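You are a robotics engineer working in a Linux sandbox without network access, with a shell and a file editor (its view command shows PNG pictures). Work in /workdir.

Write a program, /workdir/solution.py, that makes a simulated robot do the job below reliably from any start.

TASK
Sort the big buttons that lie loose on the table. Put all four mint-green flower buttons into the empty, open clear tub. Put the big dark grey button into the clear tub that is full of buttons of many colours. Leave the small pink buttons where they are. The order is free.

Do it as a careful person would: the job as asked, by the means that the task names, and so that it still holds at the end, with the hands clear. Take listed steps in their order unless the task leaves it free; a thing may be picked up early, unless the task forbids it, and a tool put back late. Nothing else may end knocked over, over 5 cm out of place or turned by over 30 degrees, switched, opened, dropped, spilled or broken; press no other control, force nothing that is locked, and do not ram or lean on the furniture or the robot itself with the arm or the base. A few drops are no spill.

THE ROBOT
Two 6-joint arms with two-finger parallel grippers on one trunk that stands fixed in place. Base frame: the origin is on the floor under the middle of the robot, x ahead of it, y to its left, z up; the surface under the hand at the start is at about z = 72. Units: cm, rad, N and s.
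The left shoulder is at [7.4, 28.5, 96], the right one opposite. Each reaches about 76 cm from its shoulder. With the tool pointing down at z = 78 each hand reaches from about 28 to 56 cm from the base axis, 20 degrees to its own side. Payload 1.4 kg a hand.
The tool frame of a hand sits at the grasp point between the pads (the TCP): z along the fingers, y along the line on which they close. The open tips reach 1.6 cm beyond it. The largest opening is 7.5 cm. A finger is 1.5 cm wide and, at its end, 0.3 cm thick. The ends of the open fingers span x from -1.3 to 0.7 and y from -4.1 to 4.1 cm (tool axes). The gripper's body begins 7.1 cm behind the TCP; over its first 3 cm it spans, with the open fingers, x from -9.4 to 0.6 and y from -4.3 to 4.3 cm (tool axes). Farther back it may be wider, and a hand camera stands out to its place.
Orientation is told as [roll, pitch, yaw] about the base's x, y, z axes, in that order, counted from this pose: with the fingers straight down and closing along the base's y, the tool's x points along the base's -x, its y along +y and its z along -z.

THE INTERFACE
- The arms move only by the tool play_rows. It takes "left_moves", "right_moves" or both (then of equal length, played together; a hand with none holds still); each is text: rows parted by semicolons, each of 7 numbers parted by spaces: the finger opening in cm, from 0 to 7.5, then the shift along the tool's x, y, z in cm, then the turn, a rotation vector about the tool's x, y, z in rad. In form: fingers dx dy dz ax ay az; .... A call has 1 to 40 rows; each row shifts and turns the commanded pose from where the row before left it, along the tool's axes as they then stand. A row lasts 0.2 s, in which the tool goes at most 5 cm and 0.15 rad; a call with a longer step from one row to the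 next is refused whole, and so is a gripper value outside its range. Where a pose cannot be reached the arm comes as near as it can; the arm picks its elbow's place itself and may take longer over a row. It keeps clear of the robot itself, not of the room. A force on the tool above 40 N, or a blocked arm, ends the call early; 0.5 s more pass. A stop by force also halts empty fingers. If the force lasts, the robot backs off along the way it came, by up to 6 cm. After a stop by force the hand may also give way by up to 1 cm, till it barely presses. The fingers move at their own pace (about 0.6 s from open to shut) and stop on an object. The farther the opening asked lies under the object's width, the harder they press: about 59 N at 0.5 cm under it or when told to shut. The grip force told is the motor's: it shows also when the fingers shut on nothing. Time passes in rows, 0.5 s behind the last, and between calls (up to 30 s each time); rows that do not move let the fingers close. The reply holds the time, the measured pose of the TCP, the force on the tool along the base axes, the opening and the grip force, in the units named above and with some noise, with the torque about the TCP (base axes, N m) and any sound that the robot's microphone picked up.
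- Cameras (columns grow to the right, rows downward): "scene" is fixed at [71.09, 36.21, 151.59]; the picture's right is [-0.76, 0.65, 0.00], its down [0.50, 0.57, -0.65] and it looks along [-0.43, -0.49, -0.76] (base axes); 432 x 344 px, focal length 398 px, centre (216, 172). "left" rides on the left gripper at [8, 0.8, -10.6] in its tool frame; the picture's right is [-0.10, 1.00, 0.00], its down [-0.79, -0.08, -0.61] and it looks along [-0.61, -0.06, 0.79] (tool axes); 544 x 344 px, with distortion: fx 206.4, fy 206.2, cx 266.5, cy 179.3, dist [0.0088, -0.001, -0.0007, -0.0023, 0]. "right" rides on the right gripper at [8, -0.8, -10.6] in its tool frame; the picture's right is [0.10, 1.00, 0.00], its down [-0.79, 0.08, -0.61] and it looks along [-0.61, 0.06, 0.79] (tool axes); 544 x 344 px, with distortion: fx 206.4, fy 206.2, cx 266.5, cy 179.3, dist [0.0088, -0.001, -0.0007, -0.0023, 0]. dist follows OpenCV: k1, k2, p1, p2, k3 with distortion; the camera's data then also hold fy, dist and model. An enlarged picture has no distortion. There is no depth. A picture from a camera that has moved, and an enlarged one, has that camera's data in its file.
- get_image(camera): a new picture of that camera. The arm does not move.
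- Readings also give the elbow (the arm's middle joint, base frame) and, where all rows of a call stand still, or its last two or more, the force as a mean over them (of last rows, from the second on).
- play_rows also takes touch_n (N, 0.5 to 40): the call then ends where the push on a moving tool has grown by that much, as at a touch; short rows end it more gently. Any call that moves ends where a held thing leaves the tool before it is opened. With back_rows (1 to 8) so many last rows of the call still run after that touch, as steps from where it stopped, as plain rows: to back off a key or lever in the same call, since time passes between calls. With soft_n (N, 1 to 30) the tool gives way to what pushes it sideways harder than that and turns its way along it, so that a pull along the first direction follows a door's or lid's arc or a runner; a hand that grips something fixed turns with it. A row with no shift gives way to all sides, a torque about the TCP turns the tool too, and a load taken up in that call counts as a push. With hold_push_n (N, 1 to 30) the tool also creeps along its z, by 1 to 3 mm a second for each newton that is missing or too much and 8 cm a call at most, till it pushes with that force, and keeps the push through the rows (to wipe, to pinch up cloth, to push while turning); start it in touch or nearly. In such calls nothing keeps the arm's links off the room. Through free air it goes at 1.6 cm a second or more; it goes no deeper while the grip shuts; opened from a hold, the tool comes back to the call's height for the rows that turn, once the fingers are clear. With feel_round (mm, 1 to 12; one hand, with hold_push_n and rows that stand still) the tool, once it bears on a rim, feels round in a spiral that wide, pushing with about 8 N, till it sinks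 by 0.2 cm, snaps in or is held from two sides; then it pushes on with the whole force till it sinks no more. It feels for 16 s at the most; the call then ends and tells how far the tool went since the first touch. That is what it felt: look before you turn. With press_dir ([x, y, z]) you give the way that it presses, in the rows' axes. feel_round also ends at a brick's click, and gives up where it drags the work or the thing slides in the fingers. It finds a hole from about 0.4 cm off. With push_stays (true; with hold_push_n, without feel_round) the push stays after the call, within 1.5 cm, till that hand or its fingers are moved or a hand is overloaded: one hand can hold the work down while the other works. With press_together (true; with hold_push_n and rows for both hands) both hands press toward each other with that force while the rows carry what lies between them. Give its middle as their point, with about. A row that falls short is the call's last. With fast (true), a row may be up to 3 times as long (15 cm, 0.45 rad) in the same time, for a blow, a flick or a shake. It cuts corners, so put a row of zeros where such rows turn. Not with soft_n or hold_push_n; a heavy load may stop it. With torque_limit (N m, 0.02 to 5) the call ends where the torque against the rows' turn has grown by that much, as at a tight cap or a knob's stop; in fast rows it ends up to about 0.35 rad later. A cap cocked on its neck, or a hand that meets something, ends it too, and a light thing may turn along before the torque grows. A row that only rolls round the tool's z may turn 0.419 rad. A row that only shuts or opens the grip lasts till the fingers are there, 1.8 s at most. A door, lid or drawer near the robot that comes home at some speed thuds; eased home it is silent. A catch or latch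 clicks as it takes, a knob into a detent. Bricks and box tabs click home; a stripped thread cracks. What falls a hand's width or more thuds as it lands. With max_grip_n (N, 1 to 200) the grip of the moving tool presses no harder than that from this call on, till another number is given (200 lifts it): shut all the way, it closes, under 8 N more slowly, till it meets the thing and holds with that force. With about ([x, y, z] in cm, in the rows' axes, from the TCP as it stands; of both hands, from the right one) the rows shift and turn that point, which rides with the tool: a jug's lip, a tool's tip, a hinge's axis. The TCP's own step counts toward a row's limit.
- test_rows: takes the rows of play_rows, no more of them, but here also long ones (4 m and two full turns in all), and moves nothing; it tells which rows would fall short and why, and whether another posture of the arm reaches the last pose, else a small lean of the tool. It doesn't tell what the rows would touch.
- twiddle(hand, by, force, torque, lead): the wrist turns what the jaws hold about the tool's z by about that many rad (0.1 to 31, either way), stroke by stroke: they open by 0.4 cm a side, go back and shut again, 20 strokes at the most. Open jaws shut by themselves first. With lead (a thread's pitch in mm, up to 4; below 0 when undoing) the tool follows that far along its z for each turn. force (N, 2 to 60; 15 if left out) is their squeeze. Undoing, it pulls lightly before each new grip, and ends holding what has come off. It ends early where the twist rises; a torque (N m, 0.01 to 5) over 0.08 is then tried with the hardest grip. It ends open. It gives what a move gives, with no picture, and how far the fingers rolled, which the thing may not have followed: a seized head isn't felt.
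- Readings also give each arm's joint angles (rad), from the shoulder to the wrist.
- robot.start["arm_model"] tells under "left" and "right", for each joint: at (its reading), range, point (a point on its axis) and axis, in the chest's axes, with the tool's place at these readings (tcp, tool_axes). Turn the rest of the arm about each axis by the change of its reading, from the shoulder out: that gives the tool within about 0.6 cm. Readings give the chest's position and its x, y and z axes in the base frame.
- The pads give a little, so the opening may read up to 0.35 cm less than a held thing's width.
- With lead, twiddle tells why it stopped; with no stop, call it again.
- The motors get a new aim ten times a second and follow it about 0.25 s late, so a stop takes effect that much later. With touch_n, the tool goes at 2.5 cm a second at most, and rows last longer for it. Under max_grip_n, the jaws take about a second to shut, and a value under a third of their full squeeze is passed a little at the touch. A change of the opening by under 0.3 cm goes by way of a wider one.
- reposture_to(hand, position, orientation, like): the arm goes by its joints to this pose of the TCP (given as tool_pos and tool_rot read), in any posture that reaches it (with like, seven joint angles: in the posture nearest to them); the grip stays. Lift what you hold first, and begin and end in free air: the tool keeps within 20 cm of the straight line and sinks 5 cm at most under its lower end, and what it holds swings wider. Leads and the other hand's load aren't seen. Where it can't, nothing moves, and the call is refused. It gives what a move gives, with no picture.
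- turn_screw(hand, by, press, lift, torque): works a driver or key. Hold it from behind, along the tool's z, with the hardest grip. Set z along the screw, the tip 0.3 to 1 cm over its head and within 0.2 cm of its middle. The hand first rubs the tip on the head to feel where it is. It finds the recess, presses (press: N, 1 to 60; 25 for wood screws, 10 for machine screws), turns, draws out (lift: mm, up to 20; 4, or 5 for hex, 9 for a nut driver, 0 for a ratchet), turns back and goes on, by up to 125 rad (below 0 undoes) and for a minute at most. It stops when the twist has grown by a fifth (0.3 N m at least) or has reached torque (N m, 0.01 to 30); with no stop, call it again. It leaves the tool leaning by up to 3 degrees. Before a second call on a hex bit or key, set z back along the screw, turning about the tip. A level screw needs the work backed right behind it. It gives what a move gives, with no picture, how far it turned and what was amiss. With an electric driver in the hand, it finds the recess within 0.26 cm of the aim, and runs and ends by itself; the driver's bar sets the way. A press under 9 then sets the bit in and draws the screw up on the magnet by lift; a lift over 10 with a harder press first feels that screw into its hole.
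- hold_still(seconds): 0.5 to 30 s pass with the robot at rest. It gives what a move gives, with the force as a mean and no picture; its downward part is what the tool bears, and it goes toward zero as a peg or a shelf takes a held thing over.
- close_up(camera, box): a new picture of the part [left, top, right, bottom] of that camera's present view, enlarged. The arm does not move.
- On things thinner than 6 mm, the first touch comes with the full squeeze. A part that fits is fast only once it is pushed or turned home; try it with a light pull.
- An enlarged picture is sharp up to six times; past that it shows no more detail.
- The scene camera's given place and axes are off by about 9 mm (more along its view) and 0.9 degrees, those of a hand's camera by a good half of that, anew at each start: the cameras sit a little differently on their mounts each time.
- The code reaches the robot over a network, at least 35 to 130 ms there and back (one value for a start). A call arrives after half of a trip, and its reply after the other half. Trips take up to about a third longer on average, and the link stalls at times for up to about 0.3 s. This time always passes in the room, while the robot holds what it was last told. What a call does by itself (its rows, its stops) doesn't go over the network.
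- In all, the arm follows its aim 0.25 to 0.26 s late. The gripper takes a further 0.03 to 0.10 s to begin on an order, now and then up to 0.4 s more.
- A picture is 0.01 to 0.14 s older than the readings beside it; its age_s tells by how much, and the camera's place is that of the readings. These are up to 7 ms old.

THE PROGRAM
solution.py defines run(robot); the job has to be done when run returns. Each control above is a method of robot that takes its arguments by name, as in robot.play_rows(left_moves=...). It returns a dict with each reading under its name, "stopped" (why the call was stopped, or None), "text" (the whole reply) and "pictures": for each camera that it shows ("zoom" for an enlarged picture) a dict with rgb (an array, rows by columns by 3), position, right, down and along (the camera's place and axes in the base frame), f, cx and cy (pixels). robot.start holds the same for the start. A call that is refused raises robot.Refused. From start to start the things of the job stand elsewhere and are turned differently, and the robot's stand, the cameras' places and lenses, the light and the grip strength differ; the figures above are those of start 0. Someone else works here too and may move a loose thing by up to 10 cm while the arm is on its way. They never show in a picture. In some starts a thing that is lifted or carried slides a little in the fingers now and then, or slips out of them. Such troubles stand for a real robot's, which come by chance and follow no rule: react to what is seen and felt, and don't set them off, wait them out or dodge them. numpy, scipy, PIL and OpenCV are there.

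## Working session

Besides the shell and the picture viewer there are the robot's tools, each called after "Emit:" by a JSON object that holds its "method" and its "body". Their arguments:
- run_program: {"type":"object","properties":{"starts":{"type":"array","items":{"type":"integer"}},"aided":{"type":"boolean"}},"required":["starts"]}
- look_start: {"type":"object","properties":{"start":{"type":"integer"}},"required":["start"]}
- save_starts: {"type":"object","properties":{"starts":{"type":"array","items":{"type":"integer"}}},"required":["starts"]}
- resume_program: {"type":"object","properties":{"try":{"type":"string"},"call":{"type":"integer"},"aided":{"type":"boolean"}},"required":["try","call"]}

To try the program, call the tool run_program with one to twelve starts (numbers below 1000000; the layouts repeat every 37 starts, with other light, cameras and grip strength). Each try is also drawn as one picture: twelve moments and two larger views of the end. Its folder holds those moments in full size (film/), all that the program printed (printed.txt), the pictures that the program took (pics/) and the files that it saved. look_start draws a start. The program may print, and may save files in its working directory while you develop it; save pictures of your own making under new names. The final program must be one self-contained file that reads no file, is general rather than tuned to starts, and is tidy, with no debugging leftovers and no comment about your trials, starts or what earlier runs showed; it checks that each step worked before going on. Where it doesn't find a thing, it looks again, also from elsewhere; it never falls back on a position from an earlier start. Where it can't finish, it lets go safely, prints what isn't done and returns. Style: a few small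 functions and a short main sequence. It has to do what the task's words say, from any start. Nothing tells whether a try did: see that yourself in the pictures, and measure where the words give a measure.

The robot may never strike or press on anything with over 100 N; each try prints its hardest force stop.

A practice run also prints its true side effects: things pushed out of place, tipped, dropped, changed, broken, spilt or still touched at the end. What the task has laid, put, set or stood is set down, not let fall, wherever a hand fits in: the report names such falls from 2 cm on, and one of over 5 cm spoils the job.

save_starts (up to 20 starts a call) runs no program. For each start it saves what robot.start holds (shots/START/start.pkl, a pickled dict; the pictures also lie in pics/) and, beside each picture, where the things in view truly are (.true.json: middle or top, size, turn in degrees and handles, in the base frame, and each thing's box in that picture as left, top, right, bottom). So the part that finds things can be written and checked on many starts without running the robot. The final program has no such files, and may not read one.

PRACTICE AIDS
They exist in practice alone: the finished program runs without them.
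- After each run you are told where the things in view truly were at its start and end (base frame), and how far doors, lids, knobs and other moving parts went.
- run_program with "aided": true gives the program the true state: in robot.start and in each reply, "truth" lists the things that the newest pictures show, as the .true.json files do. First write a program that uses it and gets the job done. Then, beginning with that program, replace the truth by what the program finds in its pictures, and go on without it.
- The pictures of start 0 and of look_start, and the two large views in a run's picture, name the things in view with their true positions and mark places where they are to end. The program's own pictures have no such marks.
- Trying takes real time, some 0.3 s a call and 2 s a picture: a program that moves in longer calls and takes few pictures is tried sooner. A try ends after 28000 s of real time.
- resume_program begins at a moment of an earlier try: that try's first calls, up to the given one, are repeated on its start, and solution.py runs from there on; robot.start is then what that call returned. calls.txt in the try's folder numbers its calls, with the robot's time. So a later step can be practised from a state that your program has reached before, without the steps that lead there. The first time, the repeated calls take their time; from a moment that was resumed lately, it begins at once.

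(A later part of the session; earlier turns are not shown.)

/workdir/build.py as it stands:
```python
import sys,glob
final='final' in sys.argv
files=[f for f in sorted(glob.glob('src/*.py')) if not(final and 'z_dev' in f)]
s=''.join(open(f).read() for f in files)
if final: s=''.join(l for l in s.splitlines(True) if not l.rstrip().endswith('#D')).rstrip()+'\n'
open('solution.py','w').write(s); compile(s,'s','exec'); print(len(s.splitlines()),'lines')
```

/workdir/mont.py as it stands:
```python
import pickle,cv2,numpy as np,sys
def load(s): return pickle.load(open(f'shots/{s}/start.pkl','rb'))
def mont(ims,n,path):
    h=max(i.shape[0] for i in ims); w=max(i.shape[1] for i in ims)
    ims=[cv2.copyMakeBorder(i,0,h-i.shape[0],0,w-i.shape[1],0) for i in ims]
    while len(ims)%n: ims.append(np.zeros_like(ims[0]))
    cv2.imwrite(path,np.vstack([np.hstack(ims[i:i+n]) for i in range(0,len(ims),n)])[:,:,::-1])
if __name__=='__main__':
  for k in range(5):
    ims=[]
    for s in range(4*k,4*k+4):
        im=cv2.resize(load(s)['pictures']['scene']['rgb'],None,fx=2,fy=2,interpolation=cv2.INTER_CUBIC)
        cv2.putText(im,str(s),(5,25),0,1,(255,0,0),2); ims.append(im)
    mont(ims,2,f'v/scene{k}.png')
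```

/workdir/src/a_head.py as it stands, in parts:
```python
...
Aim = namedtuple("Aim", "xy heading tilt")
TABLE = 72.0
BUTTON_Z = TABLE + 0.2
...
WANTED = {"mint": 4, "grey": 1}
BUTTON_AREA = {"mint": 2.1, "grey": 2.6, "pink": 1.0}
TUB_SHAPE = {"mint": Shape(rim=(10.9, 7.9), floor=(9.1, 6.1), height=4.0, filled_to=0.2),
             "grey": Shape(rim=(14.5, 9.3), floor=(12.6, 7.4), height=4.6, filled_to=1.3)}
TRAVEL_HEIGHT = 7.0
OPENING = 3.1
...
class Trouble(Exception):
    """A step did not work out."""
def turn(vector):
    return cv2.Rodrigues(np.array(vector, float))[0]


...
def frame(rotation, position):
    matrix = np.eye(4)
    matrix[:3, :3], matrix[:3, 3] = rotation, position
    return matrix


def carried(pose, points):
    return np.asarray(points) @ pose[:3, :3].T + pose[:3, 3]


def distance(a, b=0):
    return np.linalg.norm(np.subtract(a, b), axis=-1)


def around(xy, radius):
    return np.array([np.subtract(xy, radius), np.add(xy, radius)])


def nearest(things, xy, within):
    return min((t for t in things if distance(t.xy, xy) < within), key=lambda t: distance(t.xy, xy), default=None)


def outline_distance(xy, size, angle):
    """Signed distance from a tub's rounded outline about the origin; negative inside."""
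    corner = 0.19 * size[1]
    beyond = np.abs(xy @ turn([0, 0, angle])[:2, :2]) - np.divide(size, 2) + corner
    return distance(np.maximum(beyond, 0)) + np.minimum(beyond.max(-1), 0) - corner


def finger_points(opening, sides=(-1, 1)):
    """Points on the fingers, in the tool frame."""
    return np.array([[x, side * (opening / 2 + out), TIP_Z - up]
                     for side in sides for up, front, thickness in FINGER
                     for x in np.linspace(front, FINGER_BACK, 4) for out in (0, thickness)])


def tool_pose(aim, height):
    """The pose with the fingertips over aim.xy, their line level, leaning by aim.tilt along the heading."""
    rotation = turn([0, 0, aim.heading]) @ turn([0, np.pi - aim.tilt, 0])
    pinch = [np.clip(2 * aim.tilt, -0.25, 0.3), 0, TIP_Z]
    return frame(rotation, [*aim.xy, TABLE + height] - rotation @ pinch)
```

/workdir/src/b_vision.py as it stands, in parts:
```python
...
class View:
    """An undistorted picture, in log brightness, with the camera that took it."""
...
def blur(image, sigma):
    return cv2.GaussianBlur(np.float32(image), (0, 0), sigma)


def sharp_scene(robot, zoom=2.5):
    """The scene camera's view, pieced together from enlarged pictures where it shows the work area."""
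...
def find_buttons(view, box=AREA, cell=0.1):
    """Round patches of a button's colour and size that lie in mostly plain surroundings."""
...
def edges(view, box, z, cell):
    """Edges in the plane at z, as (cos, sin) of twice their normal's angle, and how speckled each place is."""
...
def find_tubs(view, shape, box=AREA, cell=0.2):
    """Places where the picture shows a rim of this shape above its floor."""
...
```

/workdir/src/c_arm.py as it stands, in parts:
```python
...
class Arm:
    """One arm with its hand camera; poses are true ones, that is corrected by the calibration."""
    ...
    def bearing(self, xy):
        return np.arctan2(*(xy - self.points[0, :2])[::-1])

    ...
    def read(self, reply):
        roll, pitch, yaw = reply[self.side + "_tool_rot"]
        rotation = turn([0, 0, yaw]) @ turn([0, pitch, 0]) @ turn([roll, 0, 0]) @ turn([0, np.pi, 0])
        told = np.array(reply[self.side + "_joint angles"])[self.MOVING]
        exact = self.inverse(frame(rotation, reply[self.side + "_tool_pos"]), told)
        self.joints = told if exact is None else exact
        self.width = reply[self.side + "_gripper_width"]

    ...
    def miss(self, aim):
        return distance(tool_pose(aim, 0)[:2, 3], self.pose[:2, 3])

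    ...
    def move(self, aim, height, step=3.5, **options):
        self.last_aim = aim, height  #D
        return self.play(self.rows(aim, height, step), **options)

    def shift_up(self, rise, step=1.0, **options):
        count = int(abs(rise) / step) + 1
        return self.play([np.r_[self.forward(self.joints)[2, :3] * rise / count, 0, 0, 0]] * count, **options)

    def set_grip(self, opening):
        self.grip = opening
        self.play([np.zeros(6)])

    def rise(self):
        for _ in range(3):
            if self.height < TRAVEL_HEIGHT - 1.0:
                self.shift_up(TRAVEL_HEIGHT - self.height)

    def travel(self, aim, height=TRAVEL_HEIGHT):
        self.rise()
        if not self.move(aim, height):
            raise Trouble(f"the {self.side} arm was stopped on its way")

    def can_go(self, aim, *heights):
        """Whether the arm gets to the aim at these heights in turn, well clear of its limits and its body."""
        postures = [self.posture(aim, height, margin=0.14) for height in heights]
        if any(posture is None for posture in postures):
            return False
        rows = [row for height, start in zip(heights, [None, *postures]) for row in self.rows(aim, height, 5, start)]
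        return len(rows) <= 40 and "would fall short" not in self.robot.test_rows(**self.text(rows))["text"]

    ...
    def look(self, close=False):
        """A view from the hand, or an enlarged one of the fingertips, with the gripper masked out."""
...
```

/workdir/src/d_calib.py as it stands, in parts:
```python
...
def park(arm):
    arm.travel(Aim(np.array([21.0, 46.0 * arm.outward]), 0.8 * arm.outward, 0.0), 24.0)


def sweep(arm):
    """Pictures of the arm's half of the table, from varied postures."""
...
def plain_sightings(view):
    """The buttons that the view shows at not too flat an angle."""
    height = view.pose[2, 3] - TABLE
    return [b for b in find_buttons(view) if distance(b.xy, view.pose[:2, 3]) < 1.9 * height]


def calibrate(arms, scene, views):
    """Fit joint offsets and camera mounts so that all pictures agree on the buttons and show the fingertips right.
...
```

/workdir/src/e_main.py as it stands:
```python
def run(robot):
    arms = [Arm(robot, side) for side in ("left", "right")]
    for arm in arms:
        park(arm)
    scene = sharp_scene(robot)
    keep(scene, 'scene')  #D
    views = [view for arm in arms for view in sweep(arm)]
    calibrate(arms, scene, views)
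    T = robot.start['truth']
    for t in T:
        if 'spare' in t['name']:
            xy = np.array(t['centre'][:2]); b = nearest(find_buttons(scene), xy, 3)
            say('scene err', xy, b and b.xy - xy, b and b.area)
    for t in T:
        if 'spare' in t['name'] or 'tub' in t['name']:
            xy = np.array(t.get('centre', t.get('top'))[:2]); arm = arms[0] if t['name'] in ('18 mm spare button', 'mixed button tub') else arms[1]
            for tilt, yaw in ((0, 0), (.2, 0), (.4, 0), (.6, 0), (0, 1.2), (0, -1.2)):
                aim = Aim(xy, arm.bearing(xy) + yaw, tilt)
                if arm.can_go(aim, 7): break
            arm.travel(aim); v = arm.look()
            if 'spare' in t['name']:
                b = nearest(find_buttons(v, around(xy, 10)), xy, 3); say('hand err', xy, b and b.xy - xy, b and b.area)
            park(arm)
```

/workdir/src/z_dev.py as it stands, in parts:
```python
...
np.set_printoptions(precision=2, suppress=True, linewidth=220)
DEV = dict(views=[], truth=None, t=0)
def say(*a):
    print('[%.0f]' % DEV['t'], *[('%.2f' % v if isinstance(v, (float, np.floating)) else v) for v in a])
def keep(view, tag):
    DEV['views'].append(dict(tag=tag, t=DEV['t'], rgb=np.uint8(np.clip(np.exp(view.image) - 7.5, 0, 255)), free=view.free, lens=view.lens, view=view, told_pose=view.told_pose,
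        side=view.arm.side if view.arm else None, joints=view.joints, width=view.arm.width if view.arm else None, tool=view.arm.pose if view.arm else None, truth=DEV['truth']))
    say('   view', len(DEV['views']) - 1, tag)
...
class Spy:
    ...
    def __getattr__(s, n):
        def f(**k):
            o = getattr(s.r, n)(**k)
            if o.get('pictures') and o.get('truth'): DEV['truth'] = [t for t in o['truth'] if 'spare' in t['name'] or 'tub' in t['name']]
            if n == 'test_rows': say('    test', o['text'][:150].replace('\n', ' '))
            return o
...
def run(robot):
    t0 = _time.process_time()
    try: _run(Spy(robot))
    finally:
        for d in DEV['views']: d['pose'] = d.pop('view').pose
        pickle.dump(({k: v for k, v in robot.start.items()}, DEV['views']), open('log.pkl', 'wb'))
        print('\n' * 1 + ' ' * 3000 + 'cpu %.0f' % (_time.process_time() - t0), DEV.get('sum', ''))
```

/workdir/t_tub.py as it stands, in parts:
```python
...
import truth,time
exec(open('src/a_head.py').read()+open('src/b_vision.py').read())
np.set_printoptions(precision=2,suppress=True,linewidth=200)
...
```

```bash
cd /workdir; for s in 0 1; do grep -E "calib|err \[.*\] \[.*\] [0-9]|None|Trouble" runs/006_start$s/printed.txt | cut -c1-300; done; grep -E " [lr] [0-9]+ dz|test" runs/006_start1/printed.txt | tail -22 | cut -c1-200
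```

```text
[52] calib n 88 groups [1, 1, 1, 1, 1, 1, 2, 3, 5, 5, 6, 7, 10, 10, 11, 11, 12] rms 0.43 x [ 0.1 -0.5 -2.3  1.1 -0.3 -0.9  0.1  0.2 -0.1  0.8  1.3 -1.5 -0.4  0.1  0.  -1.3 -1.2  0.7  0.9 -0.7  0.6 -0.9 -0.3  0.3 -0.6  0.3  0.2 -0.8 -0.5 -0.4]
[52] scene err [ 42.6 -15.3] [0.04 1.13] 1.91
[52] scene err [41.2 -6.1] [-0.21  0.97] 1.92
[52] scene err [ 31.  -28.1] [0.38 0.87] 1.83
[52] scene err [ 25.5 -37. ] [0.62 0.82] 1.97
[52] scene err [33.7 27.7] [-1.11  0.39] 2.13
[70] hand err [ 42.6 -15.3] [0.65 1.03] 1.80
[86] hand err [41.2 -6.1] [0.52 1.13] 1.87
[93] hand err [ 31.  -28.1] [0.61 0.78] 1.79
[98] hand err [ 25.5 -37. ] [0.87 0.85] 2.31
[103] hand err [33.7 27.7] [-0.93  0.78] 2.73
[51] calib n 70 groups [1, 1, 1, 1, 1, 6, 6, 7, 8, 8, 9, 9, 12] rms 0.32 x [ 1.7  1.3  1.5  0.1 -1.2  1.5  0.3 -0.3  0.3  0.1 -0.7 -0.1  0.7 -0.1  0.1  1.3  1.  -1.7 -0.6 -0.4  0.5  0.8  0.5 -0.9  0.3  0.5 -0.  -1.4  0.   3.1]
[51] scene err [23.4 -9.7] [-1.34 -0.64] 2.05
[51] scene err [ 25.3 -16.5] [-1.44 -0.69] 1.99
[51] scene err [ 26.4 -20.8] [-1.43 -0.68] 2.13
[51] scene err [ 38.6 -16. ] [-1.33 -0.73] 1.95
[51] scene err [43.7 31.7] [-0.75 -0.88] 1.98
[68] hand err [23.4 -9.7] [-1.37 -0.53] 1.91
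[80] hand err [ 25.3 -16.5] [-1.47 -0.56] 2.25
[86] hand err [ 26.4 -20.8] [-1.55 -0.61] 1.90
[93] hand err [ 38.6 -16. ] [-1.26 -0.71] 2.30
[100] hand err [43.7 31.7] [-0.27 -0.9 ] 2.77
[51]     r 12 dz -14.29 h 23.65 err [ 0.17 -0.21] [-0.2  0.3 -0.1] w 3.15 F [1.0, 0.0, -1.1]   
[51]     test every row is in reach
[68]     r 16 dz 17.43 h 7.42 err [-0.52 -0.47] [ 0.5 -0.8  0.6] w 3.15 F [0.4, 0.4, 1.3]   
[72]     r 16 dz -17.73 h 23.76 err [ 0.01 -0.03] [ 0.9  0.6 -0.6] w 3.15 F [-0.6, 0.7, -1.8]   
[72]     test every row is in reach
[75]     r 9 dz 16.87 h 7.49 err [-0.64 -0.1 ] [ 0.4 -1.3  0.6] w 3.15 F [3.3, -0.4, -0.1]   
[77]     r 9 dz -16.72 h 23.44 err [ 0.17 -0.02] [ 0.6  1.1 -0.9] w 3.15 F [2.7, -0.9, -1.0]   
[77]     test every row is in reach
[80]     r 13 dz 16.96 h 7.42 err [-0.48 -0.57] [ 0.5 -1.1  1.1] w 3.15 F [0.1, -0.8, 1.5]   
[84]     r 13 dz -17.35 h 23.58 err [-0.22  0.1 ] [ 1.   0.4 -1.3] w 3.15 F [-0.2, 0.2, -2.3]   
[84]     test every row is in reach
[86]     r 12 dz 16.88 h 7.56 err [-0.54 -0.15] [ 0.3 -0.8  0.9] w 3.15 F [-0.9, -0.5, 1.3]   
[90]     r 12 dz -17.09 h 23.64 err [ 0.05 -0.  ] [ 0.6  1.  -0.9] w 3.15 F [-0.2, 0.9, -1.9]   
[90]     test every row is in reach
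[93]     r 15 dz 17.90 h 7.52 err [-0.25 -0.64] [ 0.6 -0.6  0.7] w 3.15 F [-3.3, -1.0, 0.8]   
[97]     r 15 dz -18.03 h 23.83 err [-0.46  0.24] [ 0.2 -0.4 -0.7] w 3.15 F [4.6, -4.8, 2.8]   
[97]     test every row is in reach
[100]     l 12 dz 16.53 h 7.83 err [0.06 0.06] [ 0.4 -0.6  0.4] w 3.04 F [-3.8, 0.0, 0.6]   
[103]     l 12 dz -16.05 h 23.84 err [-0.21 -0.4 ] [-0.6 -0.6 -0.1] w 3.04 F [2.8, 4.4, 1.3]   
[103]     test every row is in reach
[106]     l 13 dz 16.08 h 7.21 err [ 0.11 -0.29] [ 0.4 -0.3 -0.1] w 3.04 F [-1.8, 1.4, 1.4]   
[109]     l 13 dz -16.30 h 23.64 err [ 0.09 -0.03] [-0.6  0.7 -0.2] w 3.04 F [-0.7, -1.0, -1.4]   
```

```bash
cd /workdir; python3 - <<'E'
s=open('src/z_dev.py').read()
s=s.replace("else v) for v in a])","else v) for v in a], file=_LOG, flush=True)").replace("DEV = dict(","_LOG = open('dev.txt', 'w')\nDEV = dict(")
s=s.replace("print('\\n' * 1 + ' ' * 3000 + 'cpu","say('cpu")
s=s.replace("if n == 'test_rows':","if n == 'test_rows' and 'every row' not in o['text']:")
open('src/z_dev.py','w').write(s)
s=open('src/a_head.py').read()
s=s.replace('''    return frame(rotation, [*aim.xy, TABLE + height] - rotation @ pinch)''','''    way_up = rotation[:, 2] / rotation[2, 2] if aim.tilt < 0 else np.array([0, 0, 1])
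    return frame(rotation, [*aim.xy, TABLE] + way_up * height - rotation @ pinch)''')
s=s.replace('"mint": 2.1, "grey": 2.6','"mint": 2.1, "grey": 2.5')
open('src/a_head.py','w').write(s)
s=open('src/c_arm.py').read()
s=s.replace("tool_pose(aim, 0)[:2, 3]","tool_pose(aim, self.height)[:2, 3]")
open('src/c_arm.py','w').write(s)
E
cat > src/e_table.py <<'E'
class Table:
    """Where the two tubs and the loose buttons were last seen."""

    def __init__(self, robot, arms):
        self.robot, self.arms = robot, arms
        self.tubs, self.buttons = {}, []
        for arm in arms:
            park(arm)
        scene = sharp_scene(robot)
        keep(scene, 'scene')  #D
        views = [view for arm in arms for view in sweep(arm)]
        self.scene_error = calibrate(arms, scene, views)
        for kind in ("grey", "mint"):
            self.identify_tub(kind, [scene, *views])
        self.list_buttons([scene, *views])

    def scene(self):
        for arm in self.arms:
            park(arm)
        view = sharp_scene(self.robot)
        view.pose = view.told_pose @ self.scene_error
        keep(view, 'scene')  #D
        return view

    def identify_tub(self, kind, views):
        """Go and look at likely places; lids and the closed tub with its contents fail the second look."""
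        def suits(tub):
            return tub.fit > 0.33 and tub.speckle > 0.35 if kind == "grey" else tub.fit > 0.45 and tub.speckle < 0.12

        checked = []
        for view in views:
            for guess in sorted(filter(suits, find_tubs(view, TUB_SHAPE[kind])), key=lambda tub: -tub.fit)[:3]:
                arm = self.arms[0 if guess.xy[1] > 0 else 1]
                aim = first_possible(arm, [Aim(guess.xy, arm.bearing(guess.xy), tilt) for tilt in (0, 0.3, 0.6)], 12)
                say('tub guess', kind, guess[1:])  #D
                if aim and not nearest(checked, guess.xy, 1.5):
                    checked.append(guess)
                    arm.travel(aim, 12)
                    tub = nearest(find_tubs(arm.look(), guess.shape, around(guess.xy, 14)), guess.xy, 1.5)
                    say('tub check', kind, tub and tub[1:])  #D
                    park(arm)
                    if tub and suits(tub):
                        self.tubs[kind] = tub
                        return
        raise Trouble(f"the tub for the {kind} buttons was not found")

    def follow_tub(self, kind, view):
        """Find a known tub again near its last place; tells whether the view shows it."""
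        old = self.tubs[kind]
        tubs = [tub for tub in find_tubs(view, old.shape, around(old.xy, 20))
                if distance(tub.xy, old.xy) < 12 and (tub.speckle > 0.33) == (kind == "grey")]
        say('follow', kind, old.xy, [tub[1:] for tub in tubs])  #D
        tubs = [tub for tub in tubs if tub.fit > (0.3 if distance(tub.xy, old.xy) < 1.2 else 0.38 if kind == "grey" else 0.5)]
        if tubs:
            self.tubs[kind] = max(tubs, key=lambda tub: tub.fit + 0.2 * (distance(tub.xy, old.xy) < 1.2))
        return bool(tubs)

    def is_loose(self, button):
        return all(outline_distance(button.xy - tub.xy, tub.shape.floor, tub.angle) > 0.2 for tub in self.tubs.values())

    def list_buttons(self, views):
        self.buttons = []
        for view in views:
            self.buttons += [b for b in plain_sightings(view) if self.is_loose(b) and not nearest(self.buttons, b.xy, 1.4)]
        say('buttons', [(b.kind, b.xy, round(b.area, 1)) for b in self.buttons])  #D

    def look_again(self, missing):
        """Survey anew with the scene camera, and with the hands if it does not show all that is missing."""
        scene = self.scene()
        for kind in self.tubs:
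            self.follow_tub(kind, scene)
        self.list_buttons([scene])
        if missing - Counter(button.kind for button in self.buttons):
            self.list_buttons([scene, *(view for arm in self.arms for view in sweep(arm))])


E
rm src/e_main.py; cat > src/f_main.py <<'E'
# ---------------------------------------------------------------- planning

def stances(arm, xy):
    return [Aim(xy, arm.bearing(xy) + swing, tilt)
            for swing in np.linspace(-1.9, 1.9, 21) for tilt in (-0.3, 0, 0.15, 0.3, 0.45, 0.6)]


def first_possible(arm, aims, *heights):
    return next((aim for aim in aims if arm.can_go(aim, *heights)), None)


def shortfall(gaps, wanted):
    return max(0.0, wanted - np.min(gaps)) ** 2


def awkwardness(arm, aim):
    """Cost of leaning or swinging the hand, and of bringing it or its camera near the robot's body."""
    hand = carried(tool_pose(aim, 0), [[9, 2, -11], [9, -2, -11], [-9.4, 4.5, -8], [-9.4, -4.5, -8]])
    return 2 * abs(aim.tilt) + 0.25 * abs(aim.heading - arm.bearing(aim.xy)) + 0.3 * shortfall(hand[:, 0], 15.5)


def tub_gaps(points, tub, inside):
    """How far each point keeps from the tub's wall, coming from above."""
    out = outline_distance(points[:, :2] - tub.xy, tub.shape.rim, tub.angle)
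    above = points[:, 2] - TABLE - tub.shape.height
    return np.maximum(above, -out - 0.3 + 0.22 * np.minimum(above, 0) if inside else out)


def plan_grasp(arm, button, table, view=None):
    """The aim that keeps the fingers clearest of tubs, other buttons and whatever else has edges in the view."""
    fingers = np.vstack([finger_points(OPENING), finger_points(2.0)])
    others = [b for b in table.buttons if 1.0 < distance(b.xy, button.xy) < 5]
    box, clutter = around(button.xy, 6), np.zeros((120, 120))
    if view:
        clutter = distance(edges(view, box, BUTTON_Z, 0.1)[0])
        clutter = blur(cv2.circle(clutter, (60, 60), 13, 0, -1), 4)

    def cost(aim):
        points = carried(tool_pose(aim, 0), fingers)
        tips = points[points[:, 2] < TABLE + 0.8, :2]
        return (awkwardness(arm, aim) + 6 * clutter.T[tuple(np.int32((tips - box[0]) / 0.1).T)].max()
                + sum(2 * shortfall(tub_gaps(points, tub, inside=False), 1.6) for tub in table.tubs.values())
                + sum(6 * shortfall(distance(tips, b.xy) - np.sqrt(BUTTON_AREA[b.kind] / np.pi), 1.0) for b in others))

    aim = first_possible(arm, sorted(stances(arm, button.xy), key=cost), TRAVEL_HEIGHT, 0)
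    if aim is None:
        raise Trouble(f"a {button.kind} button is out of reach")
    say('grasp plan', aim.xy, 'swing', aim.heading - arm.bearing(aim.xy), 'tilt', aim.tilt, 'cost', cost(aim))  #D
    return aim


def plan_release(arm, tub, contents=()):
    """The aim that keeps the fingers clearest of the tub's wall, on a free part of its floor."""
    fingers = finger_points(2.4)

    def cost(aim):
        points = carried(tool_pose(aim, tub.shape.filled_to + 0.3), fingers)
        return (awkwardness(arm, aim) + 2 * shortfall(tub_gaps(points, tub, inside=True), 1.8)
                + 0.02 * distance(aim.xy, tub.xy) + sum(0.4 * shortfall(distance(b.xy, aim.xy), 2.1) for b in contents))

    spots = tub.xy + np.array(list(product(np.linspace(-2.8, 2.8, 9), np.linspace(-1.5, 1.5, 5)))) @ turn([0, 0, -tub.angle])[:2, :2]
    aims = sorted((aim for spot in spots for aim in stances(arm, spot)), key=cost)
    aim = first_possible(arm, aims, TRAVEL_HEIGHT, tub.shape.filled_to)
    if aim is None:
        raise Trouble("a tub is out of reach")
    say('release plan', aim.xy - tub.xy, 'swing', aim.heading - arm.bearing(aim.xy), 'tilt', aim.tilt, 'cost', cost(aim), 'gap', tub_gaps(carried(tool_pose(aim, tub.shape.filled_to + 0.3), fingers), tub, True).min())  #D
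    return aim


# ---------------------------------------------------------------- doing

def lower(arm, aim, height):
    """Go down in short steps, steering onto the aim; tells whether something stopped the hand first."""
    stalls = 0
    for _ in range(25):
        before = arm.height
        if before < height + 0.15:
            return False
        step = np.clip((before - height) / 2, 0.35, 3) if height > 0 else 0.45
        free = arm.move(aim, before - step, step=0.5 if step > 1 else 0.25, touch_n=6)
        stalls = stalls + (1 if free else 2) if before - arm.height < 0.08 else 0
        if stalls >= 2:
            break
    return True


def sight(arm, button, within, close=False):
    view = arm.look(close)
    seen = find_buttons(view, around(button.xy, within + 4), 0.05 if close else 0.1)
    say('sight', button.xy, [(b.kind, b.xy - button.xy, round(b.area, 2)) for b in seen if distance(b.xy, button.xy) < within])  #D
    return view, seen


def hover(arm, button, table):
    """Bring the hand over the button as it lies now, turned for the grasp."""
    aim = plan_grasp(arm, button, table)
    for _ in range(4):
        arm.travel(aim)
        view, seen = sight(arm, button, 12)
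        for kind, tub in table.tubs.items():
            if distance(tub.xy, button.xy) < 20:
                table.follow_tub(kind, view)
        seen = list(filter(table.is_loose, seen))
        table.buttons = seen + [b for b in table.buttons if b is not button and not nearest(seen, b.xy, 1.5)]
        expected, button = button, nearest([b for b in seen if b.kind == button.kind], button.xy, 12)
        if button is None:
            raise Trouble(f"a {expected.kind} button is not where it was")
        aim = plan_grasp(arm, button, table, view)
        if distance(button.xy, expected.xy) < 2:
            arm.travel(aim)
            return button, aim
    raise Trouble("a button keeps changing its place")


def straddle(arm, button, aim):
    """Set the open fingertips on the table on either side of the button."""
    def relocate():
        found = nearest([b for b in sight(arm, button, 2, close=True)[1] if b.kind == button.kind], button.xy, 1.5)
        if found is None:
            raise Trouble(f"no {button.kind} button is under the fingers")
        return aim._replace(xy=found.xy)

    if lower(arm, aim, 1.8):
        raise Trouble("the fingers met something above the table")
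    aim = relocate()
    for _ in range(4):
        lower(arm, aim, -1.5)
        say('TOUCH', arm.height, 'sag', arm.sag)  #D
        arm.sag += arm.height
        aim = relocate()
        miss = np.abs((tool_pose(aim, 0) - arm.pose)[:2, 3] @ turn([0, 0, aim.heading])[:2, :2])
        say('MISS', miss)  #D
        if miss[0] < 0.25 and miss[1] < 0.5:
            return
        arm.shift_up(1.8)
    raise Trouble("the fingers did not come to rest beside the button")


def pick(arm, button, table):
    arm.grip = OPENING
    button, aim = hover(arm, button, table)
    straddle(arm, button, aim)
    arm.set_grip(0)
    say('GRIP', arm.width)  #D
    arm.look(True)  #D
    if arm.holds:
        arm.move(aim, TRAVEL_HEIGHT, step=1.2)
    arm.look(True)  #D
    if not arm.holds:
        raise Trouble(f"a {button.kind} button was not held")
    table.buttons = [b for b in table.buttons if b is not button]


def place(arm, kind, table):
    """Set the held button down in its tub, after a look at where the tub stands now."""
    for _ in range(4):
        expected = table.tubs[kind]
        arm.travel(plan_release(arm, expected))
        view = arm.look()
        if not table.follow_tub(kind, view):
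            table.follow_tub(kind, table.scene())
        elif distance(table.tubs[kind].xy, expected.xy) < 2:
            break
    else:
        raise Trouble(f"the tub for the {kind} buttons is not where it was")
    tub = table.tubs[kind]
    contents = [b for b in find_buttons(view, around(tub.xy, 8)) if b.kind == "mint"]
    aim = plan_release(arm, tub, contents)
    arm.travel(aim)
    lower(arm, aim, tub.shape.filled_to + 0.2)
    say('RELEASE', arm.height, arm.miss(aim), len(contents))  #D
    if arm.height > tub.shape.filled_to + 1.5 or not arm.holds:
        raise Trouble(f"a {kind} button did not get down into its tub")
    arm.look()  #D
    arm.set_grip(arm.width + 0.9)
    arm.move(aim, TRAVEL_HEIGHT, step=1.2)
    arm.look()  #D


def let_go(arm):
    """Empty the hand without letting anything fall, and lift it clear."""
    if arm.holds:
        arm.shift_up(-arm.height, step=0.4, touch_n=8)
    if arm.grip == 0:
        arm.set_grip(2.5)
    arm.rise()


def sort_buttons(robot, arms, missing):
    table = Table(robot, arms)
    for _ in range(8):
        for kind, arm in zip(("grey", "mint"), arms):
            try:
                while button := nearest([b for b in table.buttons if b.kind == kind], table.tubs[kind].xy, 100):
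                    pick(arm, button, table)
                    place(arm, kind, table)
                    missing[kind] -= 1
            except Trouble as trouble:
                print(f"Looking again: {trouble}.")
                say('TROUBLE', trouble)  #D
                let_go(arm)
            park(arm)
        table.look_again(missing)
        if not any(b.kind in WANTED for b in table.buttons):
            return


def run(robot):
    arms = [Arm(robot, side) for side in ("left", "right")]
    missing = Counter(WANTED)
    try:
        sort_buttons(robot, arms, missing)
    except (Trouble, robot.Refused) as trouble:
        print(f"Stopped: {trouble}.")
        for arm in arms:
            let_go(arm)
    print(f"Not seen in their tubs: {dict(+missing)}." if +missing else "All big buttons are sorted.")


E
python3 build.py
```

```text
805 lines
```

Emit:
{"method": "run_program", "body": {"starts": [0,9], "aided": true}}

```text
start 0: the program ran to its end; ended at 367 s after 376 calls; force stops 0; side effects: none; picture: runs/007_start0/film.png
truly, at the start (base frame, cm): 18 mm spare flower button middle [42.6, -15.3, 72.2], turned -51.0 degrees; sorting tub middle [53.5, -22.4, 74.0], turned -106.0 degrees; 18 mm spare flower button middle [41.2, -6.1, 72.2], turned 104.0 degrees; 18 mm spare flower button middle [31.0, -28.1, 72.2], turned -48.0 degrees; 18 mm spare flower button middle [25.5, -37.0, 72.2], turned 71.0 degrees; 18 mm spare button middle [33.7, 27.7, 72.2], turned -22.0 degrees; mixed button tub top [37.9, 5.1, 72.2], turned -67.0 degrees; 15 mm flower button middle [32.7, 6.3, 73.1], turned -30.0 degrees; 12.5 mm flower button middle [31.5, 5.4, 72.7], turned 14.0 degrees; 12.5 mm flower button middle [32.4,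 3.5, 72.6], turned -38.0 degrees; 15 mm flower button middle [32.7, 6.1, 72.8], turned 14.0 degrees; 10 mm button middle [32.9, 2.3, 72.6], turned -133.0 degrees; 12.5 mm domed button middle [33.8, 4.6, 72.8], turned 159.0 degrees; 12.5 mm domed button middle [32.6, 4.6, 72.5], turned -167.0 degrees; 15 mm button middle [34.2, 2.4, 72.8], turned 74.0 degrees; 12.5 mm button middle [33.9, 5.8, 72.7], turned -59.0 degrees
truly, at the end (base frame, cm): 18 mm spare flower button middle [42.6, -15.3, 72.2], turned -51.0 degrees; sorting tub middle [53.5, -22.4, 74.0], turned -106.0 degrees; 18 mm spare flower button middle [41.2, -6.1, 72.2], turned 104.0 degrees; 18 mm spare flower button middle [31.0, -28.1, 72.2], turned -48.0 degrees; 18 mm spare flower button middle [25.5, -37.0, 72.2], turned 71.0 degrees; 18 mm spare button middle [33.7, 27.7, 72.2], turned -22.0 degrees; mixed button tub top [37.9, 5.1, 72.2], turned -67.0 degrees; empty zip bag middle [56.2, 52.4, 72.2], its own corners [[51.6, 54.0, 72.0], [52.7, 48.9, 72.1], [60.3, 50.6, 72.3], [59.2, 55.7, 72.3]], 100% lying open; empty zip bag middle [56.8, 53.1, 72.3], its own corners [[54.5, 57.5, 72.0], [51.9, 53.0, 72.1], [58.7, 49.1, 72.3], [61.3, 53.6, 72.3]], 100% lying open; sorting tub lid middle [53.5, -37.5, 72.3], turned -6.0 degrees; shirt button tub lid middle [58.0, -49.0, 75.9], turned -82.0 degrees; empty zip bag middle [59.7, 45.8, 72.1], its own corners [[55.1, 43.9, 72.1], [59.4, 40.9, 72.1], [63.8, 47.3, 72.1], [59.6, 50.3, 72.4]], 100% lying open
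Looking again: a grey button is not where it was.
Looking again: the fingers met something above the table.
Looking again: a grey button is not where it was.
Looking again: the fingers met something above the table.
Looking again: a grey button is not where it was.
Looking again: the fingers met something above the table.
Looking again: a grey button is not where it was.
Looking again: the fingers met something above the table.
Looking again: a grey button is not where it was.
Looking again: the fingers met something above the table.
Looking again: a grey button is not where it was.
Looking again: the fingers met something above the table.
Looking again: a grey button is not where it was.
Looking again: the fingers met something above the table.
Looking again: a grey button is not where it was.
Looking again: no mint button is under the fingers.
Not seen in their tubs: {'mint': 4, 'grey': 1}.

start 9: the program ran to its end; ended at 631 s after 486 calls; force stops 0; side effects: none; picture: runs/007_start9/film.png
truly, at the start (base frame, cm): 18 mm spare flower button middle [47.9, -14.3, 72.2], turned -147.0 degrees; sorting tub middle [35.4, -31.4, 74.0], turned 47.0 degrees; 18 mm spare flower button middle [31.0, -19.5, 72.2], turned 112.0 degrees; 18 mm spare flower button middle [39.9, -16.5, 72.2], turned 19.0 degrees; 18 mm spare flower button middle [34.5, -45.1, 72.2], turned 161.0 degrees; 18 mm spare button middle [59.2, 16.0, 72.2], turned 29.0 degrees; mixed button tub top [38.2, 9.4, 72.2], turned -177.0 degrees; 15 mm flower button middle [35.3, 7.3, 73.0], turned -146.0 degrees; 15 mm button middle [35.4, 4.8, 72.7], turned 94.0 degrees; 15 mm button middle [36.1, 3.7, 72.7], turned -8.0 degrees; 12.5 mm domed button middle [35.4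, 9.4, 73.2], turned 115.0 degrees; 12.5 mm domed button middle [36.6, 5.2, 73.0], turned -1.0 degrees; 12.5 mm domed button middle [36.4, 5.8, 72.8], turned -32.0 degrees; 15 mm domed button middle [35.8, 8.8, 73.0], turned -41.0 degrees; mixed button tub middle [38.2, 9.4, 74.3], turned -177.0 degrees; 15 mm flower button middle [37.6, 4.4, 72.8], turned 123.0 degrees
truly, at the end (base frame, cm): 18 mm spare flower button middle [47.9, -14.3, 72.2], turned -147.0 degrees; sorting tub middle [35.4, -31.4, 74.0], turned 47.0 degrees; 18 mm spare flower button middle [35.0, -30.9, 72.4], turned -30.0 degrees; 18 mm spare flower button middle [38.8, -11.0, 72.2], turned 34.0 degrees; 18 mm spare flower button middle [33.9, -29.7, 72.5], turned 48.0 degrees; 18 mm spare button middle [59.2, 16.0, 72.2], turned 29.0 degrees; mixed button tub top [38.2, 9.4, 72.2], turned -177.0 degrees; 15 mm button middle [36.9, 13.8, 72.8], turned -37.0 degrees; 12.5 mm button middle [37.2, 14.3, 72.4], turned 135.0 degrees; 12.5 mm flower button middle [38.4, 14.3, 72.4], turned -48.0 degrees; 12.5 mm flower button middle [40.7, 15.3, 72.7], turned -96.0 degrees; 12.5 mm button middle [36.1, 12.7, 72.8], turned -138.0 degrees; 12.5 mm domed button middle [39.6, 14.5, 72.5], turned 83.0 degrees; 12.5 mm domed button middle [36.6, 12.9, 72.4], turned -20.0 degrees; 12.5 mm button middle [35.1, 12.2, 72.4], turned 92.0 degrees; 12.5 mm domed button middle [39.1, 13.4, 72.8], turned 49.0 degrees
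Looking again: the fingers met something above the table.
Looking again: the fingers met something above the table.
Looking again: the fingers met something above the table.
Looking again: no mint button is under the fingers.
Looking again: the fingers met something above the table.
Looking again: no mint button is under the fingers.
Looking again: the fingers met something above the table.
Looking again: the fingers met something above the table.
Looking again: the fingers met something above the table.
Looking again: no mint button is under the fingers.
Looking again: the fingers met something above the table.
Looking again: the fingers met something above the table.
Looking again: the fingers met something above the table.
Looking again: the fingers met something above the table.
Looking again: a grey button is not where it was.
Looking again: a mint button is not where it was.
Not seen in their tubs: {'mint': 2, 'grey': 1}.
```

```bash
cd /workdir; sed -n '/calib/,$p' runs/007_start0/dev.txt | head -42 | cut -c1-260; grep -B22 -A22 -m1 GRIP runs/007_start9/dev.txt | cut -c1-170
```

```text
[52] calib n 82 groups [1, 1, 1, 1, 1, 1, 1, 1, 1, 1, 2, 2, 5, 6, 7, 9, 10, 10, 10, 11] rms 0.39 x [ 0.1 -0.5 -2.3  1.1 -0.3 -0.8  0.1  0.3 -0.4  0.9  1.2 -1.5 -0.5  0.4 -0.  -1.2 -1.2  0.8  0.9 -0.8  0.6 -0.9 -0.2  0.3 -0.5  0.3  0.1 -0.8 -0.5 -0.4]
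[52] tub guess grey (array([37.6,  5.8]), np.float64(0.4188790204786391), np.float32(0.6839162), np.float32(0.6732358))
[69]     l 20 dz 13.15 h 12.52 err [0.03 0.53] [-0.9 -0.3 -0.2] w 3.07 F [-3.9, 3.6, 0.5]   
[69]    view 17 False
[69] tub check grey (array([37.2,  5.8]), np.float64(0.4188790204786391), np.float32(0.6283383), np.float32(0.64516515))
[74]     l 19 dz -13.96 h 23.69 err [-0.19 -0.15] [-0.2 -0.1  0.3] w 3.07 F [2.7, 1.0, 1.3]   
[74] tub guess mint (array([ 53.6, -20.6]), np.float64(2.9321531433504737), np.float32(0.7369351), np.float32(0.021616044))
[79]     r 17 dz 14.69 h 12.73 err [ 0.34 -0.17] [ 0.2 -0.3 -0.4] w 3.16 F [-6.5, -2.5, -1.0]   
[79]    view 18 False
[79] tub check mint (array([ 54.6, -20.8]), np.float64(2.8623399732707004), np.float32(0.69153297), np.float32(0.0512772))
[84]     r 17 dz -14.30 h 23.60 err [-0.37  0.4 ] [ 0.1 -0.3  0. ] w 3.16 F [2.3, -1.2, 1.2]   
[84] buttons [('mint', array([32.67, 28.  ]), np.float64(2.1)), ('mint', array([ 26.15, -36.23]), np.float64(1.9)), ('mint', array([41.02, -5.2 ]), np.float64(1.9)), ('mint', array([ 42.66, -14.23]), np.float64(1.9)), ('mint', array([ 31.4 , -27.29]), np.float
[84]     test left hand would fall short: row 15, 16, 17, 18 (row 15: the arm would meet the robot's body; short by 0.6 cm and 0.035 rad; no clear posture reaches t
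[84]     test left hand would fall short: row 15, 16, 17, 18 (row 15: the arm would meet the robot's body; short by 1.6 cm and 0.087 rad; no clear posture reaches t
[84]     test left hand would fall short: row 16, 17, 18, 19 (row 16: the arm would meet the robot's body; short by 2.0 cm and 0.122 rad; no clear posture reaches t
[84]     test left hand would fall short: row 15, 16, 17 (row 15: the arm would meet the robot's body; short by 2.3 cm and 0.105 rad; no clear posture reaches the l
[84]     test left hand would fall short: row 16, 17, 18, 19 (row 16: the arm would meet the robot's body; short by 1.9 cm and 0.105 rad; no clear posture reaches t
[84]     test left hand would fall short: row 16, 17, 18, 19 (row 16: the arm would meet the robot's body; short by 1.5 cm and 0.087 rad; no clear posture reaches t
[84]     test left hand would fall short: row 16, 17, 18, 19 (row 16: the arm would meet the robot's body; short by 2.0 cm and 0.122 rad; no clear posture reaches t
[84]     test left hand would fall short: row 15, 16, 17, 18 (row 15: the arm would meet the robot's body; short by 1.7 cm and 0.087 rad; no clear posture reaches t
[84]     test left hand would fall short: row 13, 14, 15 (row 13: the arm would meet the robot's body; short by 1.2 cm and 0.052 rad; no clear posture reaches the l
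[84]     test left hand would fall short: row 15, 16, 17, 18 (row 15: the arm would meet the robot's body; short by 1.9 cm and 0.105 rad; no clear posture reaches t
[84]     test left hand would fall short: row 8, 9, 10 (row 8: the arm would meet the robot's body; short by 0.6 cm and 0.0 rad; no clear posture reaches the last p
[84]     test left hand would fall short: row 13, 14 (row 13: the arm would meet the robot's body; short by 3.4 cm and 0.0 rad; no clear posture reaches the last po
[84] grasp plan [16.73 14.9 ] swing 0.95 tilt -0.30 cost 5.37
[94]     l 13 dz 21.69 h 7.09 err [-0.06 -0.24] [ 0.1 -0.4 -0.3] w 3.07 F [-1.6, 1.4, 1.3]   
[94]    view 19 False
[94] sight [16.73 14.9 ] []
[94] TROUBLE a grey button is not where it was
[97]     l 14 dz -22.28 h 23.53 err [ 0.07 -0.06] [-0.1  0.9 -0. ] w 3.07 F [2.4, 3.2, 0.1]   
[97] grasp plan [ 42.66 -14.23] swing 0.00 tilt 0 cost 0.00
[101]     r 16 dz 15.85 h 7.58 err [0.18 0.18] [-0.2 -0.3  0.1] w 3.16 F [-4.2, -2.3, 0.1]   
[101]    view 20 False
[101] sight [ 42.66 -14.23] [('mint', array([0.61, 0.01]), np.float64(2.33)), ('mint', array([-1.05,  9.2 ]), np.float64(1.82))]
[101] follow mint [ 54.6 -20.8] [(array([ 54.2, -21. ]), np.float64(2.9321531433504737), np.float32(0.4325698), np.float32(0.04673953))]
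[101] grasp plan [ 43.27 -14.22] swing 1.33 tilt 0 cost 1.85
[105]     r 11 dz 0.63 h 6.12 err [0.2  0.03] [-0.8  0.3  0.4] w 3.16 F [0.8, 0.2, -0.3]   
[107]     r 6 dz 2.21 h 4.95 err [-0.18 -0.4 ] [ 1.2 -0.4  0. ] w 3.16 F [-0.2, -0.3, 1.6] {'touch_n': 6}  
[108]     r 5 dz 1.63 h 3.36 err [ 0.08 -0.01] [0.1 0.  0. ] w 3.16 F [1.5, 1.3, -0.9] {'touch_n': 6} stopped in row 5 (right hand): the force on the tool changed by as much as was asked; the commanded pose now l 
[110]     r 5 dz 0.79 h 3.32 err [ 0.   -0.03] [0.2 0.  0. ] w 3.16 F [-2.4, -0.6, 0.0] {'touch_n': 6} stopped in row 4 (right hand): the force on the tool changed by as much as was asked; the commanded pose now l 
[110] TROUBLE the fingers met something above the table
[111]     r 5 dz -3.68 h 6.25 err [0.2  0.32] [-0.6  0.3 -0. ] w 3.16 F [0.5, 1.1, -1.7]   
[97]    view 20 False
[97] sight [ 30.74 -19.46] [('mint', array([8.84, 3.06]), np.float64(2.24)), ('mint', array([0.09, 0.03]), np.float64(1.91))]
[97] follow mint [ 35.2 -31.2] [(array([ 35.2, -31. ]), np.float64(2.3736477827122884), np.float32(0.84986186), np.float32(0.018198475))]
[97] grasp plan [ 30.83 -19.43] swing 1.33 tilt 0 cost 3.00
[100]     r 11 dz 0.58 h 6.22 err [0.12 0.2 ] [-0.8  0.2  0.6] w 3.09 F [3.0, 1.5, -1.5]   
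[102]     r 6 dz 2.24 h 4.47 err [-0.09 -0.27] [ 0.7 -0.4 -0.3] w 3.09 F [-0.7, -0.8, 1.5] {'touch_n': 6}  
[104]     r 4 dz 1.36 h 3.09 err [-0.05 -0.11] [ 0.3 -0.  -0.1] w 3.09 F [0.4, -0.4, 1.9] {'touch_n': 6}  
[105]     r 4 dz 0.66 h 2.40 err [0.11 0.17] [-0.6  0.3 -0. ] w 3.09 F [-0.3, -0.2, 1.2] {'touch_n': 6}  
[106]     r 3 dz 0.37 h 2.00 err [-0.   -0.06] [ 0.1 -0.  -0. ] w 3.09 F [0.2, 0.1, -0.3] {'touch_n': 6}  
[107]     r 3 dz 0.35 h 1.66 err [-0.03 -0.03] [ 0.3 -0.  -0.1] w 3.09 F [0.8, 0.1, 1.8] {'touch_n': 6}  
[107]    view 21 True
[107] sight [ 30.83 -19.43] [('mint', array([-0.01, -0.07]), np.float64(2.07))]
[109]     r 3 dz 0.46 h 1.19 err [-0.05  0.05] [-0.1  0.  -0.1] w 3.09 F [0.5, -0.5, 0.8] {'touch_n': 6}  
[110]     r 3 dz 0.46 h 0.75 err [0.02 0.  ] [-0.1  0.  -0. ] w 3.09 F [-0.2, 0.1, 2.7] {'touch_n': 6}  
[111]     r 3 dz 0.45 h 0.24 err [0.  0.1] [-0.2  0.1 -0. ] w 3.09 F [-0.3, 0.4, 2.7] {'touch_n': 6}  
[112]     r 3 dz 0.46 h 0.06 err [0.01 0.04] [-0.1  0.1 -0. ] w 3.12 F [-1.8, 0.3, 5.4] {'touch_n': 6}  
[113]     r 3 dz 0.46 h 0.07 err [0.06 0.18] [-0.5  0.3 -0. ] w 3.09 F [-0.4, 0.0, 0.3] {'touch_n': 6} stopped in row 3 (right hand): the force on the tool changed by as 
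[113] TOUCH 0.07 sag 0.00
[113]    view 22 True
[113] sight [ 30.83 -19.43] [('mint', array([ 0.03, -0.18]), np.float64(2.08))]
[113] MISS [0.06 0.2 ]
[115]     r 2 dz 0.00 h 0.08 err [0.05 0.18] [-0.5  0.3 -0. ] w 1.53 F [-1.6, -0.9, 0.8]   
[115] GRIP 1.53
[115]    view 23 True
[117]     r 7 dz -6.94 h 6.63 err [0.15 0.23] [-0.5  0.3 -0.1] w 1.53 F [-0.4, 0.3, -2.1]   
[117]    view 24 True
[117] release plan [-0.5   0.49] swing -0.76 tilt 0 cost 1.18 gap 1.10
[122]     r 19 dz -0.34 h 7.33 err [0.16 0.22] [-0.9 -0.2  0. ] w 1.53 F [-3.1, 0.1, -1.7]   
[122]    view 25 False
[122] follow mint [ 35.2 -31. ] [(array([ 30.4, -37.6]), np.float64(2.443460952792061), np.float32(0.25711805), np.float32(0.03166318)), (array([ 35.4, -31.2]), np.float6
[122] release plan [-0.5   0.49] swing -0.76 tilt 0 cost 1.18 gap 1.10
[124]     r 2 dz 0.35 h 7.00 err [-0.01  0.11] [-0.3  0.1  0.1] w 1.53 F [-3.3, 0.9, 0.4]   
[126]     r 8 dz 3.01 h 4.36 err [-0.2   0.12] [-0.4 -0.3  0.2] w 1.53 F [-0.1, 0.1, 2.4] {'touch_n': 6}  
[128]     r 6 dz 2.00 h 2.25 err [-0.1   0.09] [ 0.   0.1 -0. ] w 1.53 F [0.2, 0.5, 1.6] {'touch_n': 6}  
[130]     r 5 dz 0.93 h 1.34 err [ 0.02 -0.03] [0.  0.  0.1] w 1.53 F [0.0, -0.4, 1.5] {'touch_n': 6}  
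[131]     r 3 dz 0.47 h 0.87 err [ 0.02 -0.02] [0.  0.  0.1] w 1.53 F [-1.3, 0.4, 1.4] {'touch_n': 6}  
[132]     r 3 dz 0.35 h 0.52 err [ 0.01 -0.08] [0.2 0.1 0.1] w 1.53 F [0.3, 0.2, 1.7] {'touch_n': 6}  
[132] RELEASE 0.52 0.08 0
[132]    view 26 False
[133]     r 2 dz 0.00 h 0.44 err [-0.09 -0.04] [ 0.1 -0.1 -0. ] w 2.42 F [-0.1, 0.0, 1.3]   
[135]     r 7 dz -6.57 h 6.34 err [ 0.55 -0.42] [ 0.7  0.8 -0.3] w 2.42 F [-0.3, 0.6, -2.7]   
[135]    view 27 False
[135] grasp plan [ 34.5  -44.89] swing 0.00 tilt 0 cost 0.00
[137]     r 6 dz -0.66 h 7.56 err [-0.35  0.22] [ 0.1 -0.8  0.5] w 3.12 F [-3.3, 2.5, 0.8]   
[137]    view 28 False
```

```bash
cd /workdir; tail -1 runs/007_start9/dev.txt; cat > lib.py <<'E'
from mont import *
import glob,re,time
src=''.join(open(f).read() for f in sorted(glob.glob('src/*.py')) if 'z_dev' not in f)
exec(src)
say=print; keep=trace=lambda *a:None
np.set_printoptions(precision=2,suppress=True,linewidth=200)
def loadrun(run):
    st,V=pickle.load(open(f'runs/{run}/log.pkl','rb'))
    class R: start=st
    arms={s:Arm(R,s) for s in('left','right')}
    out=[]
    for d in V:
        v=View.__new__(View); v.__dict__.update(d); v.image=np.log(d['rgb']+8.,dtype='f4'); v.arm=arms.get(d['side']); out.append(v)
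    return st,list(arms.values()),out
def show(run,ids,n=3,path='v/a.png',mask=True,scale=1):
    V=loadrun(run)[2]; ims=[]
    for i in ids:
        im=V[i].rgb.copy()
        if mask: cv2.drawContours(im,cv2.findContours(1-V[i].free,0,1)[0],-1,(255,255,0),1)
        if V[i].tag=='scene' and len(ids)>2: im=cv2.resize(im,(432,344),interpolation=cv2.INTER_AREA)
        if scale!=1: im=cv2.resize(im,None,fx=scale,fy=scale,interpolation=cv2.INTER_AREA)
        cv2.putText(im,str(i),(5,25),0,.8,(255,0,0),2); ims.append(im)
    mont(ims,n,path)
if __name__=='__main__':
    ids=[int(a) for a in sys.argv[2:]]; show(sys.argv[1],ids,min(3,len(ids)))
E
python3 lib.py 007_start9 20 22 24 25 26 27; grep -E "sight.*\[\]|no mint|sight.*grey" runs/007_start9/dev.txt | cut -c1-200 | head; grep -B1 "sight.*\[\]" runs/007_start[09]/dev.txt | grep "view.*True"
```

```text
[630] cpu 78 
[87] sight [58.51 16.1 ] [('pink', array([-1.68, -4.16]), np.float64(1.1)), ('pink', array([-2.24, -0.13]), np.float64(1.13)), ('pink', array([ 0.35, -2.  ]), np.float64(1.13)), ('grey', array([ 0.32,
[205] sight [58.52 16.09] [('pink', array([-2.26, -0.15]), np.float64(1.09)), ('pink', array([ 0.33, -2.03]), np.float64(1.09)), ('pink', array([-1.7 , -4.21]), np.float64(1.17)), ('grey', array([ 0.3
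[240] sight [ 38.5  -10.86] []
[240] TROUBLE no mint button is under the fingers
[256] sight [58.52 16.1 ] [('pink', array([-2.31, -0.29]), np.float64(1.09)), ('pink', array([-1.76, -4.34]), np.float64(1.1)), ('pink', array([ 0.27, -2.15]), np.float64(1.11)), ('grey', array([ 0.23
[280] sight [ 37.05 -12.1 ] []
[280] TROUBLE no mint button is under the fingers
[346] sight [53.52  8.85] [('pink', array([5.3 , 5.12]), np.float64(1.01)), ('pink', array([2.69, 6.95]), np.float64(1.03)), ('pink', array([3.25, 2.93]), np.float64(1.07)), ('grey', array([5.22, 7.03
[348] sight [58.74 15.88] [('pink', array([-2.46,  0.15]), np.float64(1.09)), ('pink', array([ 0.14, -1.72]), np.float64(1.16)), ('pink', array([-1.91, -3.9 ]), np.float64(1.18)), ('grey', array([0.11
[383] sight [58.52 16.09] [('pink', array([-2.25, -0.15]), np.float64(1.09)), ('pink', array([-1.68, -4.2 ]), np.float64(1.14)), ('pink', array([ 0.35, -2.03]), np.float64(1.14)), ('grey', array([ 0.3
runs/007_start0/dev.txt-[356]    view 45 True
runs/007_start9/dev.txt-[240]    view 43 True
runs/007_start9/dev.txt-[280]    view 47 True
runs/007_start9/dev.txt-[406]    view 72 True
```

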